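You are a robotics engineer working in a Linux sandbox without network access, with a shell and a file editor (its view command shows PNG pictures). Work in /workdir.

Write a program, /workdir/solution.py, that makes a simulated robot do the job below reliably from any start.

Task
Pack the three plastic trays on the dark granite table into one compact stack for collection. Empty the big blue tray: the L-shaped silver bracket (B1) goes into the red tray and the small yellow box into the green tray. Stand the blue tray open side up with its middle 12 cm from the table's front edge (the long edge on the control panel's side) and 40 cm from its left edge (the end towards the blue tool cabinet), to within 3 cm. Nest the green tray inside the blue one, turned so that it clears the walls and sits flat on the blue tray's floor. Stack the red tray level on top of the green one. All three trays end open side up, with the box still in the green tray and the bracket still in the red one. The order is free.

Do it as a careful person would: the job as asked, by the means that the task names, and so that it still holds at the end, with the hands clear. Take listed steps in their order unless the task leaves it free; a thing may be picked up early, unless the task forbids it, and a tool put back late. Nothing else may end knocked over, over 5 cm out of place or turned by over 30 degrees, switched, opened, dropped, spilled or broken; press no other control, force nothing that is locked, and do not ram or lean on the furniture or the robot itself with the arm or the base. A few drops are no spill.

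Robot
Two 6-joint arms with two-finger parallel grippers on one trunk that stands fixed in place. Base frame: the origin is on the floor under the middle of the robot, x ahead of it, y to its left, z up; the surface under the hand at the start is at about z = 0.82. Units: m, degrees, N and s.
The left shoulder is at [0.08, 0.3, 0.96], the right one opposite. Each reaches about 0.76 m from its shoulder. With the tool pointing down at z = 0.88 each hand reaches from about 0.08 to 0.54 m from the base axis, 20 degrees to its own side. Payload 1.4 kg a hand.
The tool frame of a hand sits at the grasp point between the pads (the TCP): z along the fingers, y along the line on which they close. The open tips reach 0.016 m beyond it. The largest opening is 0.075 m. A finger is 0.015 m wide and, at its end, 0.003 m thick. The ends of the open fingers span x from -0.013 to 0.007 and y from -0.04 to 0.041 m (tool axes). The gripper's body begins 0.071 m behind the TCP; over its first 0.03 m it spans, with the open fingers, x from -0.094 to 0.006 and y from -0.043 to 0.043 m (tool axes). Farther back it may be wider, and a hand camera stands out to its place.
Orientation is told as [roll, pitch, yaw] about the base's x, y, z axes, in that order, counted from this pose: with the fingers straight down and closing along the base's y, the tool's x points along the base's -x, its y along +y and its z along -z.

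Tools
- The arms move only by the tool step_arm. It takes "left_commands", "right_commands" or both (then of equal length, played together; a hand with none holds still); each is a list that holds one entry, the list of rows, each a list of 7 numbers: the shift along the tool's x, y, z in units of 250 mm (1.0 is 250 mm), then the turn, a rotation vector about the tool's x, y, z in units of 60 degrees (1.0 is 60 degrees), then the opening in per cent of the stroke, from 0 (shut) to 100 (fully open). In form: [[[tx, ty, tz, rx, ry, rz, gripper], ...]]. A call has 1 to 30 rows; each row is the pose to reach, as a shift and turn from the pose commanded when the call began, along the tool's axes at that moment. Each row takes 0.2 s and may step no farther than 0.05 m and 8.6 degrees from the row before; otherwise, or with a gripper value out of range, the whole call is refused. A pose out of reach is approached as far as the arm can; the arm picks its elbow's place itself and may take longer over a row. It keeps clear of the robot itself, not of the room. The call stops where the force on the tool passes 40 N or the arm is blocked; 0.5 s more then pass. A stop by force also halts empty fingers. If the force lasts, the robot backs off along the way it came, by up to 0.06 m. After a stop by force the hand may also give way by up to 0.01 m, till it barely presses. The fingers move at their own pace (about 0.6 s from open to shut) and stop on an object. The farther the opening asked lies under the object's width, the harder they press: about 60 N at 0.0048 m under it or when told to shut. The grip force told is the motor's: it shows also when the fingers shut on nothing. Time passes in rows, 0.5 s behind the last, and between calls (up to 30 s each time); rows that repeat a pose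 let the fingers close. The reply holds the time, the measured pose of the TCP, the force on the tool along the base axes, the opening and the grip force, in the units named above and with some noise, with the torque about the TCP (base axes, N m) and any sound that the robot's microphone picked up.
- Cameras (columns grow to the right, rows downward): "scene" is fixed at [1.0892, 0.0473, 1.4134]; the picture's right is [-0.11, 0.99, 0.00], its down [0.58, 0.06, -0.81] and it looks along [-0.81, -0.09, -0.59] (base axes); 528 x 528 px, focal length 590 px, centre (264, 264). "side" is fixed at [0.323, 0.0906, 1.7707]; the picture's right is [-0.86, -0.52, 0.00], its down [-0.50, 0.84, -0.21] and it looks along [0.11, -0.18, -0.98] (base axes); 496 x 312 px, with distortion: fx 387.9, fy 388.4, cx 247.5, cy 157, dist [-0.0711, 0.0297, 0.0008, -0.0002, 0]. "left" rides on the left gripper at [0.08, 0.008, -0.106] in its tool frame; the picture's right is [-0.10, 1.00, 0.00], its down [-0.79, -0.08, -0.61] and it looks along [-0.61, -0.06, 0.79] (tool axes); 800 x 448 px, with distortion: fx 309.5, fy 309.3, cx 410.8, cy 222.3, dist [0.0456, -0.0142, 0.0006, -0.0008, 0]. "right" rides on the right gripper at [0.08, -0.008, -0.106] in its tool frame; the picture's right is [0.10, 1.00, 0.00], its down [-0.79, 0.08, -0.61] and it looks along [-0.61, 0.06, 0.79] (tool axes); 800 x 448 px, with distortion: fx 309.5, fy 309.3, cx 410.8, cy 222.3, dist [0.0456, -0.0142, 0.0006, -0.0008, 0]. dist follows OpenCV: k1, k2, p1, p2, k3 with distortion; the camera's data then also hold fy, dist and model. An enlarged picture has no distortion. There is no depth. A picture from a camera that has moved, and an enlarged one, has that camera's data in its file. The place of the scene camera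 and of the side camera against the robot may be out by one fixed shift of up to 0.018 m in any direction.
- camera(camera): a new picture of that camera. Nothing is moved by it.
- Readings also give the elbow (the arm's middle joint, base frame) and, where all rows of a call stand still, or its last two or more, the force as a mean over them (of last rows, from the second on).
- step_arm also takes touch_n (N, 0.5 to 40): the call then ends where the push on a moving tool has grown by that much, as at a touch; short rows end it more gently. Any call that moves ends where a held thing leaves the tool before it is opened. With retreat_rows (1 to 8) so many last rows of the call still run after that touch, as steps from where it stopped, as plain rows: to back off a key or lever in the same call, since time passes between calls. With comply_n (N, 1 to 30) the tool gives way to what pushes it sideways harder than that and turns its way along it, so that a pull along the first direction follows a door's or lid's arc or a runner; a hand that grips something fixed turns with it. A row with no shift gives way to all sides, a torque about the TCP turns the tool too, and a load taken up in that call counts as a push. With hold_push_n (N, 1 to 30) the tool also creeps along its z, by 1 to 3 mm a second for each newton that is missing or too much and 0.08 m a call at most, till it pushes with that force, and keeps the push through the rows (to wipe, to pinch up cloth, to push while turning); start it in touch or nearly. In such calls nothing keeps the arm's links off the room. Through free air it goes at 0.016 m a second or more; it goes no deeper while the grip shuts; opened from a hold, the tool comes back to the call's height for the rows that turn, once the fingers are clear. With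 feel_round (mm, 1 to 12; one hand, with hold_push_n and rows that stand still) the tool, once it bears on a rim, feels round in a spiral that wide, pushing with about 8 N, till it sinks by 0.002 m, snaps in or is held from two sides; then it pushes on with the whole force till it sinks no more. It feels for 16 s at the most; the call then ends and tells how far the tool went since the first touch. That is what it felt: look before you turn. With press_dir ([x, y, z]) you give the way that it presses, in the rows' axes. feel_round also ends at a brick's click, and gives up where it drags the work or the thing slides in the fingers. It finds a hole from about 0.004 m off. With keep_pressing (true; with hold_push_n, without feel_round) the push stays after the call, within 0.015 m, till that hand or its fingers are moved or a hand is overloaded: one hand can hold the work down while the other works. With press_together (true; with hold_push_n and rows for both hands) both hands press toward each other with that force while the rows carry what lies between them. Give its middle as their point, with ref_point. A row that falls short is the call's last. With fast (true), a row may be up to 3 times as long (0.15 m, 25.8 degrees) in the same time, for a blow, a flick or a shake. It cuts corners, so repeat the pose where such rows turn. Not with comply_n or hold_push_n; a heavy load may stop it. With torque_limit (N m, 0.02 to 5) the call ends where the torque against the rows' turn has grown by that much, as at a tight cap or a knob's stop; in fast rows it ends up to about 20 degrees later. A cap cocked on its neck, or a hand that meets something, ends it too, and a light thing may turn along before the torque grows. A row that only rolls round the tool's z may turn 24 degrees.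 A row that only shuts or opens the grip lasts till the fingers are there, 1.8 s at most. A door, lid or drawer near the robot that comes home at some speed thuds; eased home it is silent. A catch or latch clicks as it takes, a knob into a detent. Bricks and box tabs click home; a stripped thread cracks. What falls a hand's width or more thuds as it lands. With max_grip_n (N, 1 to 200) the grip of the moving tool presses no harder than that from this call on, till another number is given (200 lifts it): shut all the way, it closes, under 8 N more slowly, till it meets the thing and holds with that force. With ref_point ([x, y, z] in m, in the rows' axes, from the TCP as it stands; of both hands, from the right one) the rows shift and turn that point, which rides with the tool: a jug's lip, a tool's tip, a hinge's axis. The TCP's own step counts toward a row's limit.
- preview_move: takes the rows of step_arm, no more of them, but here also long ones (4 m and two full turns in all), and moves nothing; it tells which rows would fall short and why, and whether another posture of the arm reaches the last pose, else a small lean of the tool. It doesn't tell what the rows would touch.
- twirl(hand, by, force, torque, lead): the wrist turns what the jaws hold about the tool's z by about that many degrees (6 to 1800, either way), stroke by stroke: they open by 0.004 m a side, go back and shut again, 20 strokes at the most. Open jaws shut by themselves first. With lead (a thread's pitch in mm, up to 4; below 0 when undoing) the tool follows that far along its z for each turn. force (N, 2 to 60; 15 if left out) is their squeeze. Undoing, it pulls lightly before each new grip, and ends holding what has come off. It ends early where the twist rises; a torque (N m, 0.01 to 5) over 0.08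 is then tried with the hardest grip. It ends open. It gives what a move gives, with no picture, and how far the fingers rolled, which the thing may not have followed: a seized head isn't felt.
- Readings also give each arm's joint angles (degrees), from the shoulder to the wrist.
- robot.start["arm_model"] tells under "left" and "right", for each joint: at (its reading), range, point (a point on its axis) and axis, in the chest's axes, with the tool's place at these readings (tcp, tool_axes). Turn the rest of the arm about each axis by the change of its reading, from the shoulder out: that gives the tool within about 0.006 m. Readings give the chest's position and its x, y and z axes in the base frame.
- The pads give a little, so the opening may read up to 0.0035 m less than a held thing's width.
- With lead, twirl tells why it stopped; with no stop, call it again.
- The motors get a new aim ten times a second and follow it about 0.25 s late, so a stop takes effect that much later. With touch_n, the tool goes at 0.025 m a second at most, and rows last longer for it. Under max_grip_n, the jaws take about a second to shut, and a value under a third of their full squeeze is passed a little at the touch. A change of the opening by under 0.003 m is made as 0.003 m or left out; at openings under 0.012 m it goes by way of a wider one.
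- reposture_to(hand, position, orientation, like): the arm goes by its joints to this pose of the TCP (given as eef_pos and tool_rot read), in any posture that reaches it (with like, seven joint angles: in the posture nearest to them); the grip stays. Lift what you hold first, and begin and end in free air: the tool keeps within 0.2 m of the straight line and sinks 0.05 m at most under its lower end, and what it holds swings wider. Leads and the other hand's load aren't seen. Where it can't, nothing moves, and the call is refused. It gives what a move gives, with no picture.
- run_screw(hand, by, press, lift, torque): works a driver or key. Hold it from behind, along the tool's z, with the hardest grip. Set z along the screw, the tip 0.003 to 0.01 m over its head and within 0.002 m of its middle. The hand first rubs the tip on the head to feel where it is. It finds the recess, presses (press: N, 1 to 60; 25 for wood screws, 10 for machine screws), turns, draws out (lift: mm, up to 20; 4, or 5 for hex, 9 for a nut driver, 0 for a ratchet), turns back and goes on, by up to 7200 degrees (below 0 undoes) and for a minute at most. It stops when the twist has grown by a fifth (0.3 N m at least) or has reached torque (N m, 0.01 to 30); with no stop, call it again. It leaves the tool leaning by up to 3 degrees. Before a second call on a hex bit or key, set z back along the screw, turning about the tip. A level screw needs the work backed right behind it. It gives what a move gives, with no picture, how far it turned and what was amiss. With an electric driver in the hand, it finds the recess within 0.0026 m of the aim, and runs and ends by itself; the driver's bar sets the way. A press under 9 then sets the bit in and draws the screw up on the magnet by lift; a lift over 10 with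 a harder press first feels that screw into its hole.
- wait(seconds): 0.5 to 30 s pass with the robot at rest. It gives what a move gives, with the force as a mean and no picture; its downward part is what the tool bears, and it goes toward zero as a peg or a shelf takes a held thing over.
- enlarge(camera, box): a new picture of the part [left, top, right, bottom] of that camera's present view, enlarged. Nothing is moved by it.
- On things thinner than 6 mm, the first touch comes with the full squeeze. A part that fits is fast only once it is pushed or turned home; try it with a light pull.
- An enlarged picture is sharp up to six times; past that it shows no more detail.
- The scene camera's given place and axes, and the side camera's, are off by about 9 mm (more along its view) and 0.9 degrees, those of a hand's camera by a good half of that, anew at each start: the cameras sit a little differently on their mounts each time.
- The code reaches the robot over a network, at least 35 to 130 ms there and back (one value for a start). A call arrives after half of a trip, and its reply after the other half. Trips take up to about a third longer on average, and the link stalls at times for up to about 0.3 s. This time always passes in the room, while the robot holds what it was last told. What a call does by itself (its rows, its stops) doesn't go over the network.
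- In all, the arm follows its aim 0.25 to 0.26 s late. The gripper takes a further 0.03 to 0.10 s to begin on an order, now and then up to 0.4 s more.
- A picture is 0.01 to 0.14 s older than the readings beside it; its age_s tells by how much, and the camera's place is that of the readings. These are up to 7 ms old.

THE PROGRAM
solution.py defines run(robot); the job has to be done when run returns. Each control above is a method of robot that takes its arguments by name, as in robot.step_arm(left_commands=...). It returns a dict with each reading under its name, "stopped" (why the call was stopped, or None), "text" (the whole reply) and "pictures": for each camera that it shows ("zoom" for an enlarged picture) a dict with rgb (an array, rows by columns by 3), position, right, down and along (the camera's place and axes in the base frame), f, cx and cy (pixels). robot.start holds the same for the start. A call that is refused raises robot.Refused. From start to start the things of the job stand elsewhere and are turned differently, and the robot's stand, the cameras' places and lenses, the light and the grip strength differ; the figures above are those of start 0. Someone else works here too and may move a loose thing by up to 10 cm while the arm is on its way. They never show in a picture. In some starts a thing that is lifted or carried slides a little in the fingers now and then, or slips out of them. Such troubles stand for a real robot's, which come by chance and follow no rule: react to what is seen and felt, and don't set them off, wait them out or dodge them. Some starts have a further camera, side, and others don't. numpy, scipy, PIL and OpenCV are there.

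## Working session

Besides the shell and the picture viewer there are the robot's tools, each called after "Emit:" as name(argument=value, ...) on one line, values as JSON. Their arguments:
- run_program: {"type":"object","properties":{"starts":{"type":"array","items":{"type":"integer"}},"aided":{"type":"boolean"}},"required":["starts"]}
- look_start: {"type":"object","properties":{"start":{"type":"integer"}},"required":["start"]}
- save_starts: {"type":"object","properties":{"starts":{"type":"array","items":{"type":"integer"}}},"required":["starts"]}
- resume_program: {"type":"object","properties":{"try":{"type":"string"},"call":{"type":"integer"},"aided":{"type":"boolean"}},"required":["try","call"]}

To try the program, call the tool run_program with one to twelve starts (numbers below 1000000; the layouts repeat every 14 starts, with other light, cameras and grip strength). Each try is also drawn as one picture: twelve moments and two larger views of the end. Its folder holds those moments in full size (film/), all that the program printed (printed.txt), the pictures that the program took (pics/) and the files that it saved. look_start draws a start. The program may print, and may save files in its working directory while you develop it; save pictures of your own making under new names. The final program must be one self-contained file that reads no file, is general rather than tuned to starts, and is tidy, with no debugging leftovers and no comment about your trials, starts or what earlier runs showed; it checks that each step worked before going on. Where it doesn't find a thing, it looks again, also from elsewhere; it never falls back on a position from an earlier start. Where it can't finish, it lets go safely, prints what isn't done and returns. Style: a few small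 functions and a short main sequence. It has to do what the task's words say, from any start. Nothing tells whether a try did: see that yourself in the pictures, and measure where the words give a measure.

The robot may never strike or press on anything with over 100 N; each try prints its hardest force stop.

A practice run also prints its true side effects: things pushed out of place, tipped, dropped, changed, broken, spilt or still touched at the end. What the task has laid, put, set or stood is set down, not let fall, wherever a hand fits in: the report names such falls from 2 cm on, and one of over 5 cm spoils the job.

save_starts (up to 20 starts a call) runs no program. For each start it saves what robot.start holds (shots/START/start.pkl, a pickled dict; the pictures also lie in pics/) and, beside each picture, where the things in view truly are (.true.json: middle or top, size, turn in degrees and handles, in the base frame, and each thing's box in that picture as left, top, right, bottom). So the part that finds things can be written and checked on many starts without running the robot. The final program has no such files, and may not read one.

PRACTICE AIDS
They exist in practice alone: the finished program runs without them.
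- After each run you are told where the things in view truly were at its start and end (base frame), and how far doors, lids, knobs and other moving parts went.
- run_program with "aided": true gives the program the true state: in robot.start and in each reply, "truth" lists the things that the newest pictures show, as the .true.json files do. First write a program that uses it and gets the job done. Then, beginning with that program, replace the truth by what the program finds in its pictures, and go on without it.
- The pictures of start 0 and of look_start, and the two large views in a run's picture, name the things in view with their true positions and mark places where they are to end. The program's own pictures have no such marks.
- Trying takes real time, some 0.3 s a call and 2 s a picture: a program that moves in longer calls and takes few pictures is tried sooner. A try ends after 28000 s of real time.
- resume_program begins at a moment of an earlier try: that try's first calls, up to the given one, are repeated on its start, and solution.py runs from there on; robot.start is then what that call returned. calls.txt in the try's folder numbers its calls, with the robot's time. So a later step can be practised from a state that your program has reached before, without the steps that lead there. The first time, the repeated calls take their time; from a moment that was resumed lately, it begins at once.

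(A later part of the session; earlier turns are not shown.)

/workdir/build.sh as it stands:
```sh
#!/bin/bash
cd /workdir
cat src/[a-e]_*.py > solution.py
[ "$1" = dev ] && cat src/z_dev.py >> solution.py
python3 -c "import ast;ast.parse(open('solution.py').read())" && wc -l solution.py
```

```bash
cd /workdir && ./build.sh && awk 'length>120' solution.py | wc -l && grep -n "print(\|open(\|truth\|pickle\|TODO" solution.py; python3 -m pyflakes solution.py 2>&1 | head; cp solution.py cand_045.py; tail -15 solution.py
```

```text
1408 solution.py
0
1237:        print(f"The {thing.name} slipped out of the fingers.")
1391:    print(f"Stopped: {reason}. Not in place: {', '.join(thing.name for thing in undone)}.")
1406:        print("The trays are stacked, with the box in the green one and the bracket in the red one.")
python3.13: No module named pyflakes
            if hand.held:
                set_down(world, hand)
                hand.grip(min(hand.gap + 0.02, STROKE))
                hand.held = None
            park(world, hand)


def run(robot):
    world = World(robot)
    try:
        survey(world)
        pack(world)
        print("The trays are stacked, with the box in the green one and the bracket in the red one.")
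    except (Unfinished, robot.Refused) as reason:
        give_up(world, reason)
```

Emit:
run_program(starts=[300,301,302,303,304,305,306,307,308,309,310,311])

```text
start 300: the program ran to its end; ended at 206 s after 131 calls; force stops 0; side effects: none; picture: runs/045_start300/film.png
truly, at the start (base frame, m): angle bracket middle [0.632, -0.025, 0.831], turned -90.0 degrees; reject tray middle [0.499, 0.166, 0.837], turned 124.0 degrees; stylus box middle [0.629, -0.115, 0.832], turned 0.0 degrees; pass tray middle [0.518, -0.331, 0.837], turned 20.0 degrees; incoming tray middle [0.599, -0.053, 0.834], turned -90.0 degrees; granite table middle [0.95, -0.48, 0.755], turned -90.0 degrees; speed dial middle [0.64, -0.278, 0.852], turned to 75.0 degrees (shut 0.0, open 150.0); program dial middle [0.64, -0.344, 0.852], turned to 0.0 degrees (shut 0.0, open 150.0); minus y key middle [0.646, -0.428, 0.847], slid to -0.0 (shut 0.0, open 0.003); minus x key middle [0.676, -0.398, 0.847], slid to -0.0 (shut 0.0, open 0.003); dome light switch middle [0.706, -0.305, 0.846], turned to -11.0 degrees (shut -11.0, open 11.0); back light switch middle [0.706, -0.34, 0.846], turned to -11.0 degrees (shut -11.0, open 11.0); ring light switch middle [0.706, -0.27, 0.846], turned to 11.0 degrees (shut -11.0, open 11.0); plus x key middle [0.676, -0.458, 0.847], slid to -0.0 (shut 0.0, open 0.003); down key middle [0.654, -0.504, 0.847], slid to -0.0 (shut 0.0, open 0.003); plus y key middle [0.706, -0.428, 0.847], slid to -0.0 (shut 0.0, open 0.003)
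truly, at the end (base frame, m): angle bracket middle [0.455, -0.05, 0.87], turned 134.0 degrees; reject tray middle [0.466, -0.048, 0.876], turned 0.0 degrees; stylus box middle [0.469, -0.046, 0.836], turned 44.0 degrees; pass tray middle [0.466, -0.046, 0.841], turned 90.0 degrees; incoming tray middle [0.464, -0.048, 0.834], turned -90.0 degrees; granite table middle [0.95, -0.48, 0.755], turned -90.0 degrees; program dial middle [0.64, -0.344, 0.852], turned to 0.0 degrees (shut 0.0, open 150.0); minus y key middle [0.646, -0.428, 0.847], slid to -0.0 (shut 0.0, open 0.003); speed dial middle [0.64, -0.278, 0.852], turned to 75.0 degrees (shut 0.0, open 150.0); minus x key middle [0.676, -0.398, 0.847], slid to -0.0 (shut 0.0, open 0.003); down key middle [0.654, -0.504, 0.847], slid to -0.0 (shut 0.0, open 0.003); plus x key middle [0.676, -0.458, 0.847], slid to -0.0 (shut 0.0, open 0.003); park key middle [0.654, -0.55, 0.847], slid to -0.0 (shut 0.0, open 0.003); back light switch middle [0.706, -0.34, 0.846], turned to -11.0 degrees (shut -11.0, open 11.0); plus y key middle [0.706, -0.428, 0.847], slid to -0.0 (shut 0.0, open 0.003); dome light switch middle [0.706, -0.305, 0.846], turned to -11.0 degrees (shut -11.0, open 11.0)
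truly, parts that move: speed dial turns from 0 (shut) to 150 (open) degrees: 75 at the start, 75 to 75 on the way, 75 at the end; program dial turns from 0 (shut) to 150 (open) degrees: 0 at the start, 0 to 0 on the way, 0 at the end; minus y key slides from 0 (shut) to 3 (open) mm: -0 at the start, -0 to -0 on the way, -0 at the end; minus x key slides from 0 (shut) to 3 (open) mm: -0 at the start, -0 to -0 on the way, -0 at the end; dome light switch turns from -11 (shut) to 11 (open) degrees: -11 at the start, -11 to -11 on the way, -11 at the end; back light switch turns from -11 (shut) to 11 (open) degrees: -11 at the start, -11 to -11 on the way, -11 at the end; ring light switch turns from -11 (shut) to 11 (open) degrees: 11 at the start, 11 to 11 on the way, 11 at the end; plus x key slides from 0 (shut) to 3 (open) mm: -0 at the start, -0 to -0 on the way, -0 at the end
The trays are stacked, with the box in the green one and the bracket in the red one.

start 301: the program ran to its end; ended at 237 s after 166 calls; force stops 0; side effects: none; picture: runs/045_start301/film.png
truly, at the start (base frame, m): angle bracket middle [0.569, -0.041, 0.831], turned -90.0 degrees; reject tray middle [0.47, 0.185, 0.837], turned 0.0 degrees; stylus box middle [0.566, -0.131, 0.832], turned 0.0 degrees; pass tray middle [0.481, -0.322, 0.837], turned -11.0 degrees; incoming tray middle [0.536, -0.069, 0.834], turned -90.0 degrees; granite table middle [0.95, -0.48, 0.755], turned -90.0 degrees; speed dial middle [0.64, -0.278, 0.852], turned to 75.0 degrees (shut 0.0, open 150.0); program dial middle [0.64, -0.344, 0.852], turned to 0.0 degrees (shut 0.0, open 150.0); minus y key middle [0.646, -0.428, 0.847], slid to -0.0 (shut 0.0, open 0.003); minus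 x key middle [0.676, -0.398, 0.847], slid to -0.0 (shut 0.0, open 0.003); dome light switch middle [0.706, -0.305, 0.846], turned to -11.0 degrees (shut -11.0, open 11.0); ring light switch middle [0.706, -0.27, 0.846], turned to 11.0 degrees (shut -11.0, open 11.0); back light switch middle [0.706, -0.34, 0.846], turned to -11.0 degrees (shut -11.0, open 11.0); plus x key middle [0.676, -0.458, 0.847], slid to -0.0 (shut 0.0, open 0.003); down key middle [0.654, -0.504, 0.847], slid to -0.0 (shut 0.0, open 0.003); plus y key middle [0.706, -0.428, 0.847], slid to -0.0 (shut 0.0, open 0.003)
truly, at the end (base frame, m): angle bracket middle [0.478, -0.051, 0.87], turned 3.0 degrees; reject tray middle [0.462, -0.047, 0.876], turned 1.0 degrees; stylus box middle [0.461, -0.044, 0.836], turned 91.0 degrees; pass tray middle [0.461, -0.046, 0.841], turned 91.0 degrees; incoming tray middle [0.461, -0.047, 0.834], turned -89.0 degrees; granite table middle [0.95, -0.48, 0.755], turned -90.0 degrees; program dial middle [0.64, -0.344, 0.852], turned to 0.0 degrees (shut 0.0, open 150.0); speed dial middle [0.64, -0.278, 0.852], turned to 75.0 degrees (shut 0.0, open 150.0); minus y key middle [0.646, -0.428, 0.847], slid to -0.0 (shut 0.0, open 0.003); minus x key middle [0.676, -0.398, 0.847], slid to -0.0 (shut 0.0, open 0.003); down key middle [0.654, -0.504, 0.847], slid to -0.0 (shut 0.0, open 0.003); plus x key middle [0.676, -0.458, 0.847], slid to -0.0 (shut 0.0, open 0.003); back light switch middle [0.706, -0.34, 0.846], turned to -11.0 degrees (shut -11.0, open 11.0); dome light switch middle [0.706, -0.305, 0.846], turned to -11.0 degrees (shut -11.0, open 11.0); park key middle [0.654, -0.55, 0.847], slid to -0.0 (shut 0.0, open 0.003); plus y key middle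 [0.706, -0.428, 0.847], slid to -0.0 (shut 0.0, open 0.003)
truly, parts that move: speed dial turns from 0 (shut) to 150 (open) degrees: 75 at the start, 75 to 75 on the way, 75 at the end; program dial turns from 0 (shut) to 150 (open) degrees: 0 at the start, 0 to 0 on the way, 0 at the end; minus y key slides from 0 (shut) to 3 (open) mm: -0 at the start, -0 to -0 on the way, -0 at the end; minus x key slides from 0 (shut) to 3 (open) mm: -0 at the start, -0 to -0 on the way, -0 at the end; dome light switch turns from -11 (shut) to 11 (open) degrees: -11 at the start, -11 to -11 on the way, -11 at the end; ring light switch turns from -11 (shut) to 11 (open) degrees: 11 at the start, 11 to 11 on the way, 11 at the end; back light switch turns from -11 (shut) to 11 (open) degrees: -11 at the start, -11 to -11 on the way, -11 at the end; plus x key slides from 0 (shut) to 3 (open) mm: -0 at the start, -0 to -0 on the way, -0 at the end
The red tray slipped out of the fingers.
The trays are stacked, with the box in the green one and the bracket in the red one.

start 302: the program ran to its end; ended at 216 s after 139 calls; force stops 0; side effects: none; picture: runs/045_start302/film.png
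truly, at the start (base frame, m): angle bracket middle [0.621, 0.002, 0.831], turned -90.0 degrees; reject tray middle [0.474, 0.158, 0.837], turned -17.0 degrees; stylus box middle [0.618, -0.088, 0.832], turned 0.0 degrees; pass tray middle [0.535, -0.336, 0.837], turned 13.0 degrees; incoming tray middle [0.588, -0.026, 0.834], turned -90.0 degrees; granite table middle [1.0, -0.48, 0.755], turned -90.0 degrees; speed dial middle [0.69, -0.278, 0.852], turned to 75.0 degrees (shut 0.0, open 150.0); program dial middle [0.69, -0.344, 0.852], turned to 0.0 degrees (shut 0.0, open 150.0); minus y key middle [0.696, -0.428, 0.847], slid to -0.0 (shut 0.0, open 0.003); minus x key middle [0.726, -0.398, 0.847], slid to -0.0 (shut 0.0, open 0.003); dome light switch middle [0.756, -0.305, 0.846], turned to -11.0 degrees (shut -11.0, open 11.0); back light switch middle [0.756, -0.34, 0.846], turned to -11.0 degrees (shut -11.0, open 11.0); ring light switch middle [0.756, -0.27, 0.846], turned to 11.0 degrees (shut -11.0, open 11.0); plus x key middle [0.726, -0.458, 0.847], slid to -0.0 (shut 0.0, open 0.003); down key middle [0.704, -0.504, 0.847], slid to -0.0 (shut 0.0, open 0.003); plus y key middle [0.756, -0.428, 0.847], slid to -0.0 (shut 0.0, open 0.003)
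truly, at the end (base frame, m): angle bracket middle [0.524, -0.052, 0.87], turned -90.0 degrees; reject tray middle [0.516, -0.047, 0.876], turned 0.0 degrees; stylus box middle [0.521, -0.043, 0.836], turned 88.0 degrees; pass tray middle [0.516, -0.047, 0.841], turned 90.0 degrees; incoming tray middle [0.517, -0.047, 0.834], turned -90.0 degrees; granite table middle [1.0, -0.48, 0.755], turned -90.0 degrees; program dial middle [0.69, -0.344, 0.852], turned to 0.0 degrees (shut 0.0, open 150.0); minus y key middle [0.696, -0.428, 0.847], slid to -0.0 (shut 0.0, open 0.003); speed dial middle [0.69, -0.278, 0.852], turned to 75.0 degrees (shut 0.0, open 150.0); minus x key middle [0.726, -0.398, 0.847], slid to -0.0 (shut 0.0, open 0.003); down key middle [0.704, -0.504, 0.847], slid to -0.0 (shut 0.0, open 0.003); plus x key middle [0.726, -0.458, 0.847], slid to -0.0 (shut 0.0, open 0.003); park key middle [0.704, -0.55, 0.847], slid to -0.0 (shut 0.0, open 0.003); back light switch middle [0.756, -0.34, 0.846], turned to -11.0 degrees (shut -11.0, open 11.0); plus y key middle [0.756, -0.428, 0.847], slid to -0.0 (shut 0.0, open 0.003); dome light switch middle [0.756, -0.305, 0.846], turned to -11.0 degrees (shut -11.0, open 11.0)
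truly, parts that move: speed dial turns from 0 (shut) to 150 (open) degrees: 75 at the start, 75 to 75 on the way, 75 at the end; program dial turns from 0 (shut) to 150 (open) degrees: 0 at the start, 0 to 0 on the way, 0 at the end; minus y key slides from 0 (shut) to 3 (open) mm: -0 at the start, -0 to -0 on the way, -0 at the end; minus x key slides from 0 (shut) to 3 (open) mm: -0 at the start, -0 to -0 on the way, -0 at the end; dome light switch turns from -11 (shut) to 11 (open) degrees: -11 at the start, -11 to -11 on the way, -11 at the end; back light switch turns from -11 (shut) to 11 (open) degrees: -11 at the start, -11 to -11 on the way, -11 at the end; ring light switch turns from -11 (shut) to 11 (open) degrees: 11 at the start, 11 to 11 on the way, 11 at the end; plus x key slides from 0 (shut) to 3 (open) mm: -0 at the start, -0 to -0 on the way, -0 at the end
The trays are stacked, with the box in the green one and the bracket in the red one.

start 303: the program ran to its end; ended at 211 s after 134 calls; force stops 0; side effects: none; picture: runs/045_start303/film.png
truly, at the start (base frame, m): angle bracket middle [0.604, 0.083, 0.831], turned -90.0 degrees; reject tray middle [0.518, 0.272, 0.837], turned -157.0 degrees; stylus box middle [0.601, -0.007, 0.832], turned 0.0 degrees; pass tray middle [0.46, -0.193, 0.837], turned 14.0 degrees; incoming tray middle [0.571, 0.055, 0.834], turned -90.0 degrees; granite table middle [0.95, -0.43, 0.755], turned -90.0 degrees; program dial middle [0.64, -0.294, 0.852], turned to 0.0 degrees (shut 0.0, open 150.0); speed dial middle [0.64, -0.228, 0.852], turned to 75.0 degrees (shut 0.0, open 150.0); minus y key middle [0.646, -0.378, 0.847], slid to -0.0 (shut 0.0, open 0.003); minus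 x key middle [0.676, -0.348, 0.847], slid to -0.0 (shut 0.0, open 0.003); plus x key middle [0.676, -0.408, 0.847], slid to -0.0 (shut 0.0, open 0.003); down key middle [0.654, -0.454, 0.847], slid to -0.0 (shut 0.0, open 0.003); back light switch middle [0.706, -0.29, 0.846], turned to -11.0 degrees (shut -11.0, open 11.0); dome light switch middle [0.706, -0.255, 0.846], turned to -11.0 degrees (shut -11.0, open 11.0); plus y key middle [0.706, -0.378, 0.847], slid to -0.0 (shut 0.0, open 0.003); ring light switch middle [0.706, -0.22, 0.846], turned to 11.0 degrees (shut -11.0, open 11.0)
truly, at the end (base frame, m): angle bracket middle [0.475, 0.0, 0.87], turned -44.0 degrees; reject tray middle [0.464, 0.005, 0.876], turned -180.0 degrees; stylus box middle [0.463, 0.006, 0.836], turned 91.0 degrees; pass tray middle [0.463, 0.005, 0.841], turned 90.0 degrees; incoming tray middle [0.463, 0.005, 0.834], turned -89.0 degrees; granite table middle [0.95, -0.43, 0.755], turned -90.0 degrees; program dial middle [0.64, -0.294, 0.852], turned to 0.0 degrees (shut 0.0, open 150.0); minus y key middle [0.646, -0.378, 0.847], slid to -0.0 (shut 0.0, open 0.003); speed dial middle [0.64, -0.228, 0.852], turned to 75.0 degrees (shut 0.0, open 150.0); down key middle [0.654, -0.454, 0.847], slid to -0.0 (shut 0.0, open 0.003); minus x key middle [0.676, -0.348, 0.847], slid to -0.0 (shut 0.0, open 0.003); plus x key middle [0.676, -0.408, 0.847], slid to -0.0 (shut 0.0, open 0.003); park key middle [0.654, -0.5, 0.847], slid to -0.0 (shut 0.0, open 0.003); run key middle [0.654, -0.54, 0.847], slid to -0.0 (shut 0.0, open 0.003); plus y key middle [0.706, -0.378, 0.847], slid to -0.0 (shut 0.0, open 0.003); back light switch middle [0.706, -0.29, 0.846], turned to -11.0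 degrees (shut -11.0, open 11.0)
truly, parts that move: program dial turns from 0 (shut) to 150 (open) degrees: 0 at the start, 0 to 0 on the way, 0 at the end; speed dial turns from 0 (shut) to 150 (open) degrees: 75 at the start, 75 to 75 on the way, 75 at the end; minus y key slides from 0 (shut) to 3 (open) mm: -0 at the start, -0 to -0 on the way, -0 at the end; minus x key slides from 0 (shut) to 3 (open) mm: -0 at the start, -0 to -0 on the way, -0 at the end; plus x key slides from 0 (shut) to 3 (open) mm: -0 at the start, -0 to -0 on the way, -0 at the end; down key slides from 0 (shut) to 3 (open) mm: -0 at the start, -0 to -0 on the way, -0 at the end; back light switch turns from -11 (shut) to 11 (open) degrees: -11 at the start, -11 to -11 on the way, -11 at the end; dome light switch turns from -11 (shut) to 11 (open) degrees: -11 at the start, -11 to -11 on the way, -11 at the end
The trays are stacked, with the box in the green one and the bracket in the red one.

start 304: the program ran to its end; ended at 203 s after 137 calls; force stops 0; side effects: none; picture: runs/045_start304/film.png
truly, at the start (base frame, m): angle bracket middle [0.589, 0.063, 0.831], turned -90.0 degrees; reject tray middle [0.51, 0.28, 0.837], turned 69.0 degrees; stylus box middle [0.586, -0.027, 0.832], turned 0.0 degrees; pass tray middle [0.466, -0.184, 0.837], turned 128.0 degrees; incoming tray middle [0.556, 0.035, 0.834], turned -90.0 degrees; granite table middle [0.9, -0.38, 0.755], turned -90.0 degrees; program dial middle [0.59, -0.244, 0.852], turned to 0.0 degrees (shut 0.0, open 150.0); minus y key middle [0.596, -0.328, 0.847], slid to -0.0 (shut 0.0, open 0.003); speed dial middle [0.59, -0.178, 0.852], turned to 75.0 degrees (shut 0.0,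 open 150.0); minus x key middle [0.626, -0.298, 0.847], slid to -0.0 (shut 0.0, open 0.003); plus x key middle [0.626, -0.358, 0.847], slid to -0.0 (shut 0.0, open 0.003); back light switch middle [0.656, -0.24, 0.846], turned to -11.0 degrees (shut -11.0, open 11.0); dome light switch middle [0.656, -0.205, 0.846], turned to -11.0 degrees (shut -11.0, open 11.0); run key middle [0.604, -0.49, 0.847], slid to -0.0 (shut 0.0, open 0.003); ring light switch middle [0.656, -0.17, 0.846], turned to 11.0 degrees (shut -11.0, open 11.0); print key middle [0.651, -0.49, 0.847], slid to -0.0 (shut 0.0, open 0.003)
truly, at the end (base frame, m): angle bracket middle [0.423, 0.035, 0.87], turned -90.0 degrees; reject tray middle [0.414, 0.048, 0.876], turned 0.0 degrees; stylus box middle [0.41, 0.051, 0.836], turned 0.0 degrees; pass tray middle [0.413, 0.051, 0.841], turned 91.0 degrees; incoming tray middle [0.413, 0.05, 0.834], turned -90.0 degrees; granite table middle [0.9, -0.38, 0.755], turned -90.0 degrees; minus y key middle [0.596, -0.328, 0.847], slid to -0.0 (shut 0.0, open 0.003); down key middle [0.604, -0.404, 0.847], slid to -0.0 (shut 0.0, open 0.003); program dial middle [0.59, -0.244, 0.852], turned to 0.0 degrees (shut 0.0, open 150.0); park key middle [0.604, -0.45, 0.847], slid to -0.0 (shut 0.0, open 0.003); plus x key middle [0.626, -0.358, 0.847], slid to -0.0 (shut 0.0, open 0.003); minus x key middle [0.626, -0.298, 0.847], slid to -0.0 (shut 0.0, open 0.003); run key middle [0.604, -0.49, 0.847], slid to -0.0 (shut 0.0, open 0.003); speed dial middle [0.59, -0.178, 0.852], turned to 75.0 degrees (shut 0.0, open 150.0); up key middle [0.651, -0.404, 0.847], slid to -0.0 (shut 0.0, open 0.003); plus y key middle [0.656, -0.328, 0.847], slid to -0.0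 (shut 0.0, open 0.003)
truly, parts that move: program dial turns from 0 (shut) to 150 (open) degrees: 0 at the start, 0 to 0 on the way, 0 at the end; minus y key slides from 0 (shut) to 3 (open) mm: -0 at the start, -0 to -0 on the way, -0 at the end; speed dial turns from 0 (shut) to 150 (open) degrees: 75 at the start, 75 to 75 on the way, 75 at the end; minus x key slides from 0 (shut) to 3 (open) mm: -0 at the start, -0 to -0 on the way, -0 at the end; plus x key slides from 0 (shut) to 3 (open) mm: -0 at the start, -0 to -0 on the way, -0 at the end; back light switch turns from -11 (shut) to 11 (open) degrees: -11 at the start, -11 to -11 on the way, -11 at the end; dome light switch turns from -11 (shut) to 11 (open) degrees: -11 at the start, -11 to -11 on the way, -11 at the end; run key slides from 0 (shut) to 3 (open) mm: -0 at the start, -0 to -0 on the way, -0 at the end
The trays are stacked, with the box in the green one and the bracket in the red one.

start 305: the program ran to its end; ended at 213 s after 140 calls; force stops 0; side effects: none; picture: runs/045_start305/film.png
truly, at the start (base frame, m): angle bracket middle [0.61, -0.004, 0.831], turned -90.0 degrees; reject tray middle [0.556, 0.221, 0.837], turned 133.0 degrees; stylus box middle [0.607, -0.094, 0.832], turned 0.0 degrees; pass tray middle [0.478, -0.22, 0.837], turned -147.0 degrees; incoming tray middle [0.577, -0.032, 0.834], turned -90.0 degrees; granite table middle [0.95, -0.43, 0.755], turned -90.0 degrees; program dial middle [0.64, -0.294, 0.852], turned to 0.0 degrees (shut 0.0, open 150.0); speed dial middle [0.64, -0.228, 0.852], turned to 75.0 degrees (shut 0.0, open 150.0); minus y key middle [0.646, -0.378, 0.847], slid to -0.0 (shut 0.0, open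 0.003); minus x key middle [0.676, -0.348, 0.847], slid to -0.0 (shut 0.0, open 0.003); plus x key middle [0.676, -0.408, 0.847], slid to -0.0 (shut 0.0, open 0.003); down key middle [0.654, -0.454, 0.847], slid to -0.0 (shut 0.0, open 0.003); back light switch middle [0.706, -0.29, 0.846], turned to -11.0 degrees (shut -11.0, open 11.0); dome light switch middle [0.706, -0.255, 0.846], turned to -11.0 degrees (shut -11.0, open 11.0); plus y key middle [0.706, -0.378, 0.847], slid to -0.0 (shut 0.0, open 0.003); ring light switch middle [0.706, -0.22, 0.846], turned to 11.0 degrees (shut -11.0, open 11.0)
truly, at the end (base frame, m): angle bracket middle [0.471, 0.016, 0.87], turned 45.0 degrees; reject tray middle [0.466, 0.004, 0.876], turned 180.0 degrees; stylus box middle [0.468, 0.005, 0.836], turned 88.0 degrees; pass tray middle [0.466, 0.005, 0.841], turned -91.0 degrees; incoming tray middle [0.465, 0.002, 0.834], turned -91.0 degrees; granite table middle [0.95, -0.43, 0.755], turned -90.0 degrees; minus y key middle [0.646, -0.378, 0.847], slid to -0.0 (shut 0.0, open 0.003); program dial middle [0.64, -0.294, 0.852], turned to 0.0 degrees (shut 0.0, open 150.0); down key middle [0.654, -0.454, 0.847], slid to -0.0 (shut 0.0, open 0.003); speed dial middle [0.64, -0.228, 0.852], turned to 75.0 degrees (shut 0.0, open 150.0); minus x key middle [0.676, -0.348, 0.847], slid to -0.0 (shut 0.0, open 0.003); plus x key middle [0.676, -0.408, 0.847], slid to -0.0 (shut 0.0, open 0.003); park key middle [0.654, -0.5, 0.847], slid to -0.0 (shut 0.0, open 0.003); run key middle [0.654, -0.54, 0.847], slid to -0.0 (shut 0.0, open 0.003); plus y key middle [0.706, -0.378, 0.847], slid to -0.0 (shut 0.0, open 0.003); up key middle [0.701, -0.454, 0.847], slid to -0.0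 (shut 0.0, open 0.003)
truly, parts that move: program dial turns from 0 (shut) to 150 (open) degrees: 0 at the start, 0 to 0 on the way, 0 at the end; speed dial turns from 0 (shut) to 150 (open) degrees: 75 at the start, 75 to 75 on the way, 75 at the end; minus y key slides from 0 (shut) to 3 (open) mm: -0 at the start, -0 to -0 on the way, -0 at the end; minus x key slides from 0 (shut) to 3 (open) mm: -0 at the start, -0 to -0 on the way, -0 at the end; plus x key slides from 0 (shut) to 3 (open) mm: -0 at the start, -0 to -0 on the way, -0 at the end; down key slides from 0 (shut) to 3 (open) mm: -0 at the start, -0 to -0 on the way, -0 at the end; back light switch turns from -11 (shut) to 11 (open) degrees: -11 at the start, -11 to -11 on the way, -11 at the end; dome light switch turns from -11 (shut) to 11 (open) degrees: -11 at the start, -11 to -11 on the way, -11 at the end
The trays are stacked, with the box in the green one and the bracket in the red one.

start 306: the program ran to its end; ended at 219 s after 141 calls; force stops 0; side effects: none; picture: runs/045_start306/film.png
truly, at the start (base frame, m): angle bracket middle [0.601, -0.067, 0.831], turned -90.0 degrees; reject tray middle [0.545, 0.174, 0.837], turned -18.0 degrees; stylus box middle [0.598, -0.157, 0.832], turned 0.0 degrees; pass tray middle [0.511, -0.319, 0.837], turned 0.0 degrees; incoming tray middle [0.568, -0.095, 0.834], turned -90.0 degrees; granite table middle [1.0, -0.48, 0.755], turned -90.0 degrees; speed dial middle [0.69, -0.278, 0.852], turned to 75.0 degrees (shut 0.0, open 150.0); program dial middle [0.69, -0.344, 0.852], turned to 0.0 degrees (shut 0.0, open 150.0); minus y key middle [0.696, -0.428, 0.847], slid to -0.0 (shut 0.0, open 0.003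); minus x key middle [0.726, -0.398, 0.847], slid to -0.0 (shut 0.0, open 0.003); dome light switch middle [0.756, -0.305, 0.846], turned to -11.0 degrees (shut -11.0, open 11.0); back light switch middle [0.756, -0.34, 0.846], turned to -11.0 degrees (shut -11.0, open 11.0); ring light switch middle [0.756, -0.27, 0.846], turned to 11.0 degrees (shut -11.0, open 11.0); plus x key middle [0.726, -0.458, 0.847], slid to -0.0 (shut 0.0, open 0.003); down key middle [0.704, -0.504, 0.847], slid to -0.0 (shut 0.0, open 0.003); plus y key middle [0.756, -0.428, 0.847], slid to -0.0 (shut 0.0, open 0.003)
truly, at the end (base frame, m): angle bracket middle [0.528, -0.051, 0.87], turned -88.0 degrees; reject tray middle [0.515, -0.044, 0.876], turned 0.0 degrees; stylus box middle [0.512, -0.04, 0.836], turned 89.0 degrees; pass tray middle [0.513, -0.042, 0.841], turned 90.0 degrees; incoming tray middle [0.513, -0.043, 0.834], turned -89.0 degrees; granite table middle [1.0, -0.48, 0.755], turned -90.0 degrees; program dial middle [0.69, -0.344, 0.852], turned to 0.0 degrees (shut 0.0, open 150.0); speed dial middle [0.69, -0.278, 0.852], turned to 75.0 degrees (shut 0.0, open 150.0); minus y key middle [0.696, -0.428, 0.847], slid to -0.0 (shut 0.0, open 0.003); minus x key middle [0.726, -0.398, 0.847], slid to -0.0 (shut 0.0, open 0.003); down key middle [0.704, -0.504, 0.847], slid to -0.0 (shut 0.0, open 0.003); plus x key middle [0.726, -0.458, 0.847], slid to -0.0 (shut 0.0, open 0.003); park key middle [0.704, -0.55, 0.847], slid to -0.0 (shut 0.0, open 0.003); back light switch middle [0.756, -0.34, 0.846], turned to -11.0 degrees (shut -11.0, open 11.0); dome light switch middle [0.756, -0.305, 0.846], turned to -11.0 degrees (shut -11.0, open 11.0); plus y key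 middle [0.756, -0.428, 0.847], slid to -0.0 (shut 0.0, open 0.003)
truly, parts that move: speed dial turns from 0 (shut) to 150 (open) degrees: 75 at the start, 75 to 75 on the way, 75 at the end; program dial turns from 0 (shut) to 150 (open) degrees: 0 at the start, 0 to 0 on the way, 0 at the end; minus y key slides from 0 (shut) to 3 (open) mm: -0 at the start, -0 to -0 on the way, -0 at the end; minus x key slides from 0 (shut) to 3 (open) mm: -0 at the start, -0 to -0 on the way, -0 at the end; dome light switch turns from -11 (shut) to 11 (open) degrees: -11 at the start, -11 to -11 on the way, -11 at the end; back light switch turns from -11 (shut) to 11 (open) degrees: -11 at the start, -11 to -11 on the way, -11 at the end; ring light switch turns from -11 (shut) to 11 (open) degrees: 11 at the start, 11 to 11 on the way, 11 at the end; plus x key slides from 0 (shut) to 3 (open) mm: -0 at the start, -0 to -0 on the way, -0 at the end
The trays are stacked, with the box in the green one and the bracket in the red one.

start 307: the program ran to its end; ended at 224 s after 148 calls; force stops 0; side effects: none; picture: runs/045_start307/film.png
truly, at the start (base frame, m): angle bracket middle [0.619, 0.044, 0.831], turned -90.0 degrees; reject tray middle [0.528, 0.302, 0.837], turned -29.0 degrees; stylus box middle [0.616, -0.046, 0.832], turned 0.0 degrees; pass tray middle [0.529, -0.184, 0.837], turned 87.0 degrees; incoming tray middle [0.586, 0.016, 0.834], turned -90.0 degrees; granite table middle [0.95, -0.43, 0.755], turned -90.0 degrees; program dial middle [0.64, -0.294, 0.852], turned to 0.0 degrees (shut 0.0, open 150.0); speed dial middle [0.64, -0.228, 0.852], turned to 75.0 degrees (shut 0.0, open 150.0); minus y key middle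 [0.646, -0.378, 0.847], slid to -0.0 (shut 0.0, open 0.003); minus x key middle [0.676, -0.348, 0.847], slid to -0.0 (shut 0.0, open 0.003); plus x key middle [0.676, -0.408, 0.847], slid to -0.0 (shut 0.0, open 0.003); down key middle [0.654, -0.454, 0.847], slid to -0.0 (shut 0.0, open 0.003); back light switch middle [0.706, -0.29, 0.846], turned to -11.0 degrees (shut -11.0, open 11.0); dome light switch middle [0.706, -0.255, 0.846], turned to -11.0 degrees (shut -11.0, open 11.0); plus y key middle [0.706, -0.378, 0.847], slid to -0.0 (shut 0.0, open 0.003); ring light switch middle [0.706, -0.22, 0.846], turned to 11.0 degrees (shut -11.0, open 11.0)
truly, at the end (base frame, m): angle bracket middle [0.47, 0.014, 0.87], turned 45.0 degrees; reject tray middle [0.469, 0.003, 0.876], turned 0.0 degrees; stylus box middle [0.467, 0.003, 0.836], turned -1.0 degrees; pass tray middle [0.465, 0.004, 0.841], turned 90.0 degrees; incoming tray middle [0.463, 0.001, 0.834], turned -90.0 degrees; granite table middle [0.95, -0.43, 0.755], turned -90.0 degrees; program dial middle [0.64, -0.294, 0.852], turned to 0.0 degrees (shut 0.0, open 150.0); minus y key middle [0.646, -0.378, 0.847], slid to -0.0 (shut 0.0, open 0.003); down key middle [0.654, -0.454, 0.847], slid to -0.0 (shut 0.0, open 0.003); speed dial middle [0.64, -0.228, 0.852], turned to 75.0 degrees (shut 0.0, open 150.0); minus x key middle [0.676, -0.348, 0.847], slid to -0.0 (shut 0.0, open 0.003); plus x key middle [0.676, -0.408, 0.847], slid to -0.0 (shut 0.0, open 0.003); park key middle [0.654, -0.5, 0.847], slid to -0.0 (shut 0.0, open 0.003); run key middle [0.654, -0.54, 0.847], slid to -0.0 (shut 0.0, open 0.003); plus y key middle [0.706, -0.378, 0.847], slid to -0.0 (shut 0.0, open 0.003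); up key middle [0.701, -0.454, 0.847], slid to -0.0 (shut 0.0, open 0.003)
truly, parts that move: program dial turns from 0 (shut) to 150 (open) degrees: 0 at the start, 0 to 0 on the way, 0 at the end; speed dial turns from 0 (shut) to 150 (open) degrees: 75 at the start, 75 to 75 on the way, 75 at the end; minus y key slides from 0 (shut) to 3 (open) mm: -0 at the start, -0 to -0 on the way, -0 at the end; minus x key slides from 0 (shut) to 3 (open) mm: -0 at the start, -0 to -0 on the way, -0 at the end; plus x key slides from 0 (shut) to 3 (open) mm: -0 at the start, -0 to -0 on the way, -0 at the end; down key slides from 0 (shut) to 3 (open) mm: -0 at the start, -0 to -0 on the way, -0 at the end; back light switch turns from -11 (shut) to 11 (open) degrees: -11 at the start, -11 to -11 on the way, -11 at the end; dome light switch turns from -11 (shut) to 11 (open) degrees: -11 at the start, -11 to -11 on the way, -11 at the end
The trays are stacked, with the box in the green one and the bracket in the red one.

start 308: the program ran to its end; ended at 299 s after 182 calls; force stops 0; side effects: none; picture: runs/045_start308/film.png
truly, at the start (base frame, m): angle bracket middle [0.606, 0.075, 0.831], turned -90.0 degrees; reject tray middle [0.486, 0.229, 0.837], turned -9.0 degrees; stylus box middle [0.603, -0.015, 0.832], turned 0.0 degrees; pass tray middle [0.466, -0.227, 0.837], turned -148.0 degrees; incoming tray middle [0.573, 0.047, 0.834], turned -90.0 degrees; granite table middle [1.0, -0.43, 0.755], turned -90.0 degrees; program dial middle [0.69, -0.294, 0.852], turned to 0.0 degrees (shut 0.0, open 150.0); speed dial middle [0.69, -0.228, 0.852], turned to 75.0 degrees (shut 0.0, open 150.0); minus y key middle [0.696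, -0.378, 0.847], slid to -0.0 (shut 0.0, open 0.003); minus x key middle [0.726, -0.348, 0.847], slid to -0.0 (shut 0.0, open 0.003); down key middle [0.704, -0.454, 0.847], slid to -0.0 (shut 0.0, open 0.003); plus x key middle [0.726, -0.408, 0.847], slid to -0.0 (shut 0.0, open 0.003); back light switch middle [0.756, -0.29, 0.846], turned to -11.0 degrees (shut -11.0, open 11.0); dome light switch middle [0.756, -0.255, 0.846], turned to -11.0 degrees (shut -11.0, open 11.0); park key middle [0.704, -0.5, 0.847], slid to -0.0 (shut 0.0, open 0.003); plus y key middle [0.756, -0.378, 0.847], slid to -0.0 (shut 0.0, open 0.003)
truly, at the end (base frame, m): angle bracket middle [0.522, -0.002, 0.87], turned -176.0 degrees; reject tray middle [0.517, 0.005, 0.876], turned 1.0 degrees; stylus box middle [0.52, 0.009, 0.836], turned 91.0 degrees; pass tray middle [0.516, 0.006, 0.841], turned -89.0 degrees; incoming tray middle [0.517, 0.005, 0.834], turned -89.0 degrees; granite table middle [1.0, -0.43, 0.755], turned -90.0 degrees; program dial middle [0.69, -0.294, 0.852], turned to 0.0 degrees (shut 0.0, open 150.0); minus y key middle [0.696, -0.378, 0.847], slid to -0.0 (shut 0.0, open 0.003); down key middle [0.704, -0.454, 0.847], slid to -0.0 (shut 0.0, open 0.003); speed dial middle [0.69, -0.228, 0.852], turned to 75.0 degrees (shut 0.0, open 150.0); minus x key middle [0.726, -0.348, 0.847], slid to -0.0 (shut 0.0, open 0.003); plus x key middle [0.726, -0.408, 0.847], slid to -0.0 (shut 0.0, open 0.003); park key middle [0.704, -0.5, 0.847], slid to -0.0 (shut 0.0, open 0.003); run key middle [0.704, -0.54, 0.847], slid to -0.0 (shut 0.0, open 0.003); plus y key middle [0.756, -0.378, 0.847], slid to -0.0 (shut 0.0, open 0.003); up key middle [0.751, -0.454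, 0.847], slid to -0.0 (shut 0.0, open 0.003)
truly, parts that move: program dial turns from 0 (shut) to 150 (open) degrees: 0 at the start, 0 to 0 on the way, 0 at the end; speed dial turns from 0 (shut) to 150 (open) degrees: 75 at the start, 75 to 75 on the way, 75 at the end; minus y key slides from 0 (shut) to 3 (open) mm: -0 at the start, -0 to -0 on the way, -0 at the end; minus x key slides from 0 (shut) to 3 (open) mm: -0 at the start, -0 to -0 on the way, -0 at the end; down key slides from 0 (shut) to 3 (open) mm: -0 at the start, -0 to -0 on the way, -0 at the end; plus x key slides from 0 (shut) to 3 (open) mm: -0 at the start, -0 to -0 on the way, -0 at the end; back light switch turns from -11 (shut) to 11 (open) degrees: -11 at the start, -11 to -11 on the way, -11 at the end; dome light switch turns from -11 (shut) to 11 (open) degrees: -11 at the start, -11 to -11 on the way, -11 at the end
The bracket slipped out of the fingers.
The trays are stacked, with the box in the green one and the bracket in the red one.

start 309: the program ran to its end; ended at 279 s after 184 calls; force stops 0; side effects: none; picture: runs/045_start309/film.png
truly, at the start (base frame, m): angle bracket middle [0.579, -0.063, 0.831], turned -90.0 degrees; reject tray middle [0.52, 0.172, 0.837], turned -131.0 degrees; stylus box middle [0.576, -0.153, 0.832], turned 0.0 degrees; pass tray middle [0.449, -0.338, 0.837], turned 16.0 degrees; incoming tray middle [0.546, -0.091, 0.834], turned -90.0 degrees; granite table middle [0.95, -0.48, 0.755], turned -90.0 degrees; speed dial middle [0.64, -0.278, 0.852], turned to 75.0 degrees (shut 0.0, open 150.0); program dial middle [0.64, -0.344, 0.852], turned to 0.0 degrees (shut 0.0, open 150.0); minus y key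 middle [0.646, -0.428, 0.847], slid to -0.0 (shut 0.0, open 0.003); minus x key middle [0.676, -0.398, 0.847], slid to -0.0 (shut 0.0, open 0.003); dome light switch middle [0.706, -0.305, 0.846], turned to -11.0 degrees (shut -11.0, open 11.0); back light switch middle [0.706, -0.34, 0.846], turned to -11.0 degrees (shut -11.0, open 11.0); ring light switch middle [0.706, -0.27, 0.846], turned to 11.0 degrees (shut -11.0, open 11.0); plus x key middle [0.676, -0.458, 0.847], slid to -0.0 (shut 0.0, open 0.003); down key middle [0.654, -0.504, 0.847], slid to -0.0 (shut 0.0, open 0.003); plus y key middle [0.706, -0.428, 0.847], slid to -0.0 (shut 0.0, open 0.003)
truly, at the end (base frame, m): angle bracket middle [0.468, -0.057, 0.87], turned -135.0 degrees; reject tray middle [0.46, -0.045, 0.876], turned 179.0 degrees; stylus box middle [0.463, -0.048, 0.836], turned 43.0 degrees; pass tray middle [0.461, -0.045, 0.841], turned 89.0 degrees; incoming tray middle [0.461, -0.045, 0.834], turned -90.0 degrees; granite table middle [0.95, -0.48, 0.755], turned -90.0 degrees; program dial middle [0.64, -0.344, 0.852], turned to 0.0 degrees (shut 0.0, open 150.0); speed dial middle [0.64, -0.278, 0.852], turned to 75.0 degrees (shut 0.0, open 150.0); minus y key middle [0.646, -0.428, 0.847], slid to -0.0 (shut 0.0, open 0.003); minus x key middle [0.676, -0.398, 0.847], slid to -0.0 (shut 0.0, open 0.003); down key middle [0.654, -0.504, 0.847], slid to -0.0 (shut 0.0, open 0.003); plus x key middle [0.676, -0.458, 0.847], slid to -0.0 (shut 0.0, open 0.003); back light switch middle [0.706, -0.34, 0.846], turned to -11.0 degrees (shut -11.0, open 11.0); park key middle [0.654, -0.55, 0.847], slid to -0.0 (shut 0.0, open 0.003); dome light switch middle [0.706, -0.305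, 0.846], turned to -11.0 degrees (shut -11.0, open 11.0); plus y key middle [0.706, -0.428, 0.847], slid to -0.0 (shut 0.0, open 0.003)
truly, parts that move: speed dial turns from 0 (shut) to 150 (open) degrees: 75 at the start, 75 to 75 on the way, 75 at the end; program dial turns from 0 (shut) to 150 (open) degrees: 0 at the start, 0 to 0 on the way, 0 at the end; minus y key slides from 0 (shut) to 3 (open) mm: -0 at the start, -0 to -0 on the way, -0 at the end; minus x key slides from 0 (shut) to 3 (open) mm: -0 at the start, -0 to -0 on the way, -0 at the end; dome light switch turns from -11 (shut) to 11 (open) degrees: -11 at the start, -11 to -11 on the way, -11 at the end; back light switch turns from -11 (shut) to 11 (open) degrees: -11 at the start, -11 to -11 on the way, -11 at the end; ring light switch turns from -11 (shut) to 11 (open) degrees: 11 at the start, 11 to 11 on the way, 11 at the end; plus x key slides from 0 (shut) to 3 (open) mm: -0 at the start, -0 to -0 on the way, -0 at the end
The bracket slipped out of the fingers.
The red tray slipped out of the fingers.
The trays are stacked, with the box in the green one and the bracket in the red one.

start 310: the program ran to its end; ended at 200 s after 135 calls; force stops 0; side effects: none; picture: runs/045_start310/film.png
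truly, at the start (base frame, m): angle bracket middle [0.622, 0.064, 0.831], turned -90.0 degrees; reject tray middle [0.524, 0.265, 0.837], turned -160.0 degrees; stylus box middle [0.619, -0.026, 0.832], turned 0.0 degrees; pass tray middle [0.531, -0.204, 0.837], turned 117.0 degrees; incoming tray middle [0.589, 0.036, 0.834], turned -90.0 degrees; granite table middle [1.0, -0.43, 0.755], turned -90.0 degrees; program dial middle [0.69, -0.294, 0.852], turned to 0.0 degrees (shut 0.0, open 150.0); speed dial middle [0.69, -0.228, 0.852], turned to 75.0 degrees (shut 0.0, open 150.0); minus y key middle [0.696, -0.378, 0.847], slid to -0.0 (shut 0.0, open 0.003); minus x key middle [0.726, -0.348, 0.847], slid to -0.0 (shut 0.0, open 0.003); down key middle [0.704, -0.454, 0.847], slid to -0.0 (shut 0.0, open 0.003); plus x key middle [0.726, -0.408, 0.847], slid to -0.0 (shut 0.0, open 0.003); back light switch middle [0.756, -0.29, 0.846], turned to -11.0 degrees (shut -11.0, open 11.0); dome light switch middle [0.756, -0.255, 0.846], turned to -11.0 degrees (shut -11.0, open 11.0); park key middle [0.704, -0.5, 0.847], slid to -0.0 (shut 0.0, open 0.003); plus y key middle [0.756, -0.378, 0.847], slid to -0.0 (shut 0.0, open 0.003)
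truly, at the end (base frame, m): angle bracket middle [0.523, -0.011, 0.87], turned 87.0 degrees; reject tray middle [0.519, 0.001, 0.876], turned -180.0 degrees; stylus box middle [0.518, -0.001, 0.836], turned 0.0 degrees; pass tray middle [0.518, 0.001, 0.841], turned 90.0 degrees; incoming tray middle [0.518, 0.002, 0.834], turned -89.0 degrees; granite table middle [1.0, -0.43, 0.755], turned -90.0 degrees; program dial middle [0.69, -0.294, 0.852], turned to 0.0 degrees (shut 0.0, open 150.0); minus y key middle [0.696, -0.378, 0.847], slid to -0.0 (shut 0.0, open 0.003); down key middle [0.704, -0.454, 0.847], slid to -0.0 (shut 0.0, open 0.003); speed dial middle [0.69, -0.228, 0.852], turned to 75.0 degrees (shut 0.0, open 150.0); minus x key middle [0.726, -0.348, 0.847], slid to -0.0 (shut 0.0, open 0.003); plus x key middle [0.726, -0.408, 0.847], slid to -0.0 (shut 0.0, open 0.003); park key middle [0.704, -0.5, 0.847], slid to -0.0 (shut 0.0, open 0.003); run key middle [0.704, -0.54, 0.847], slid to -0.0 (shut 0.0, open 0.003); plus y key middle [0.756, -0.378, 0.847], slid to -0.0 (shut 0.0, open 0.003); up key middle [0.751, -0.454, 0.847], slid to -0.0 (shut 0.0, open 0.003)
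truly, parts that move: program dial turns from 0 (shut) to 150 (open) degrees: 0 at the start, 0 to 0 on the way, 0 at the end; speed dial turns from 0 (shut) to 150 (open) degrees: 75 at the start, 75 to 75 on the way, 75 at the end; minus y key slides from 0 (shut) to 3 (open) mm: -0 at the start, -0 to -0 on the way, -0 at the end; minus x key slides from 0 (shut) to 3 (open) mm: -0 at the start, -0 to -0 on the way, -0 at the end; down key slides from 0 (shut) to 3 (open) mm: -0 at the start, -0 to -0 on the way, -0 at the end; plus x key slides from 0 (shut) to 3 (open) mm: -0 at the start, -0 to -0 on the way, -0 at the end; back light switch turns from -11 (shut) to 11 (open) degrees: -11 at the start, -11 to -11 on the way, -11 at the end; dome light switch turns from -11 (shut) to 11 (open) degrees: -11 at the start, -11 to -11 on the way, -11 at the end
The trays are stacked, with the box in the green one and the bracket in the red one.

start 311: the program ran to its end; ended at 213 s after 136 calls; force stops 0; side effects: none; picture: runs/045_start311/film.png
truly, at the start (base frame, m): angle bracket middle [0.624, 0.011, 0.831], turned -90.0 degrees; reject tray middle [0.493, 0.28, 0.837], turned 39.0 degrees; stylus box middle [0.621, -0.079, 0.832], turned 0.0 degrees; pass tray middle [0.487, -0.226, 0.837], turned -33.0 degrees; incoming tray middle [0.591, -0.017, 0.834], turned -90.0 degrees; granite table middle [0.95, -0.43, 0.755], turned -90.0 degrees; program dial middle [0.64, -0.294, 0.852], turned to 0.0 degrees (shut 0.0, open 150.0); speed dial middle [0.64, -0.228, 0.852], turned to 75.0 degrees (shut 0.0, open 150.0); minus y key middle [0.646, -0.378, 0.847], slid to -0.0 (shut 0.0, open 0.003); minus x key middle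 [0.676, -0.348, 0.847], slid to -0.0 (shut 0.0, open 0.003); down key middle [0.654, -0.454, 0.847], slid to -0.0 (shut 0.0, open 0.003); plus x key middle [0.676, -0.408, 0.847], slid to -0.0 (shut 0.0, open 0.003); back light switch middle [0.706, -0.29, 0.846], turned to -11.0 degrees (shut -11.0, open 11.0); dome light switch middle [0.706, -0.255, 0.846], turned to -11.0 degrees (shut -11.0, open 11.0); plus y key middle [0.706, -0.378, 0.847], slid to -0.0 (shut 0.0, open 0.003); ring light switch middle [0.706, -0.22, 0.846], turned to 11.0 degrees (shut -11.0, open 11.0)
truly, at the end (base frame, m): angle bracket middle [0.483, 0.003, 0.87], turned -46.0 degrees; reject tray middle [0.468, 0.006, 0.876], turned 0.0 degrees; stylus box middle [0.467, 0.007, 0.836], turned -45.0 degrees; pass tray middle [0.466, 0.008, 0.841], turned -90.0 degrees; incoming tray middle [0.465, 0.004, 0.834], turned -90.0 degrees; granite table middle [0.95, -0.43, 0.755], turned -90.0 degrees; minus y key middle [0.646, -0.378, 0.847], slid to -0.0 (shut 0.0, open 0.003); program dial middle [0.64, -0.294, 0.852], turned to 0.0 degrees (shut 0.0, open 150.0); down key middle [0.654, -0.454, 0.847], slid to -0.0 (shut 0.0, open 0.003); speed dial middle [0.64, -0.228, 0.852], turned to 75.0 degrees (shut 0.0, open 150.0); minus x key middle [0.676, -0.348, 0.847], slid to -0.0 (shut 0.0, open 0.003); plus x key middle [0.676, -0.408, 0.847], slid to -0.0 (shut 0.0, open 0.003); park key middle [0.654, -0.5, 0.847], slid to -0.0 (shut 0.0, open 0.003); run key middle [0.654, -0.54, 0.847], slid to -0.0 (shut 0.0, open 0.003); plus y key middle [0.706, -0.378, 0.847], slid to -0.0 (shut 0.0, open 0.003); up key middle [0.701, -0.454, 0.847], slid to -0.0 (shut 0.0, open 0.003)
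truly, parts that move: program dial turns from 0 (shut) to 150 (open) degrees: 0 at the start, 0 to 0 on the way, 0 at the end; speed dial turns from 0 (shut) to 150 (open) degrees: 75 at the start, 75 to 75 on the way, 75 at the end; minus y key slides from 0 (shut) to 3 (open) mm: -0 at the start, -0 to -0 on the way, -0 at the end; minus x key slides from 0 (shut) to 3 (open) mm: -0 at the start, -0 to -0 on the way, -0 at the end; down key slides from 0 (shut) to 3 (open) mm: -0 at the start, -0 to -0 on the way, -0 at the end; plus x key slides from 0 (shut) to 3 (open) mm: -0 at the start, -0 to -0 on the way, -0 at the end; back light switch turns from -11 (shut) to 11 (open) degrees: -11 at the start, -11 to -11 on the way, -11 at the end; dome light switch turns from -11 (shut) to 11 (open) degrees: -11 at the start, -11 to -11 on the way, -11 at the end
The trays are stacked, with the box in the green one and the bracket in the red one.
```

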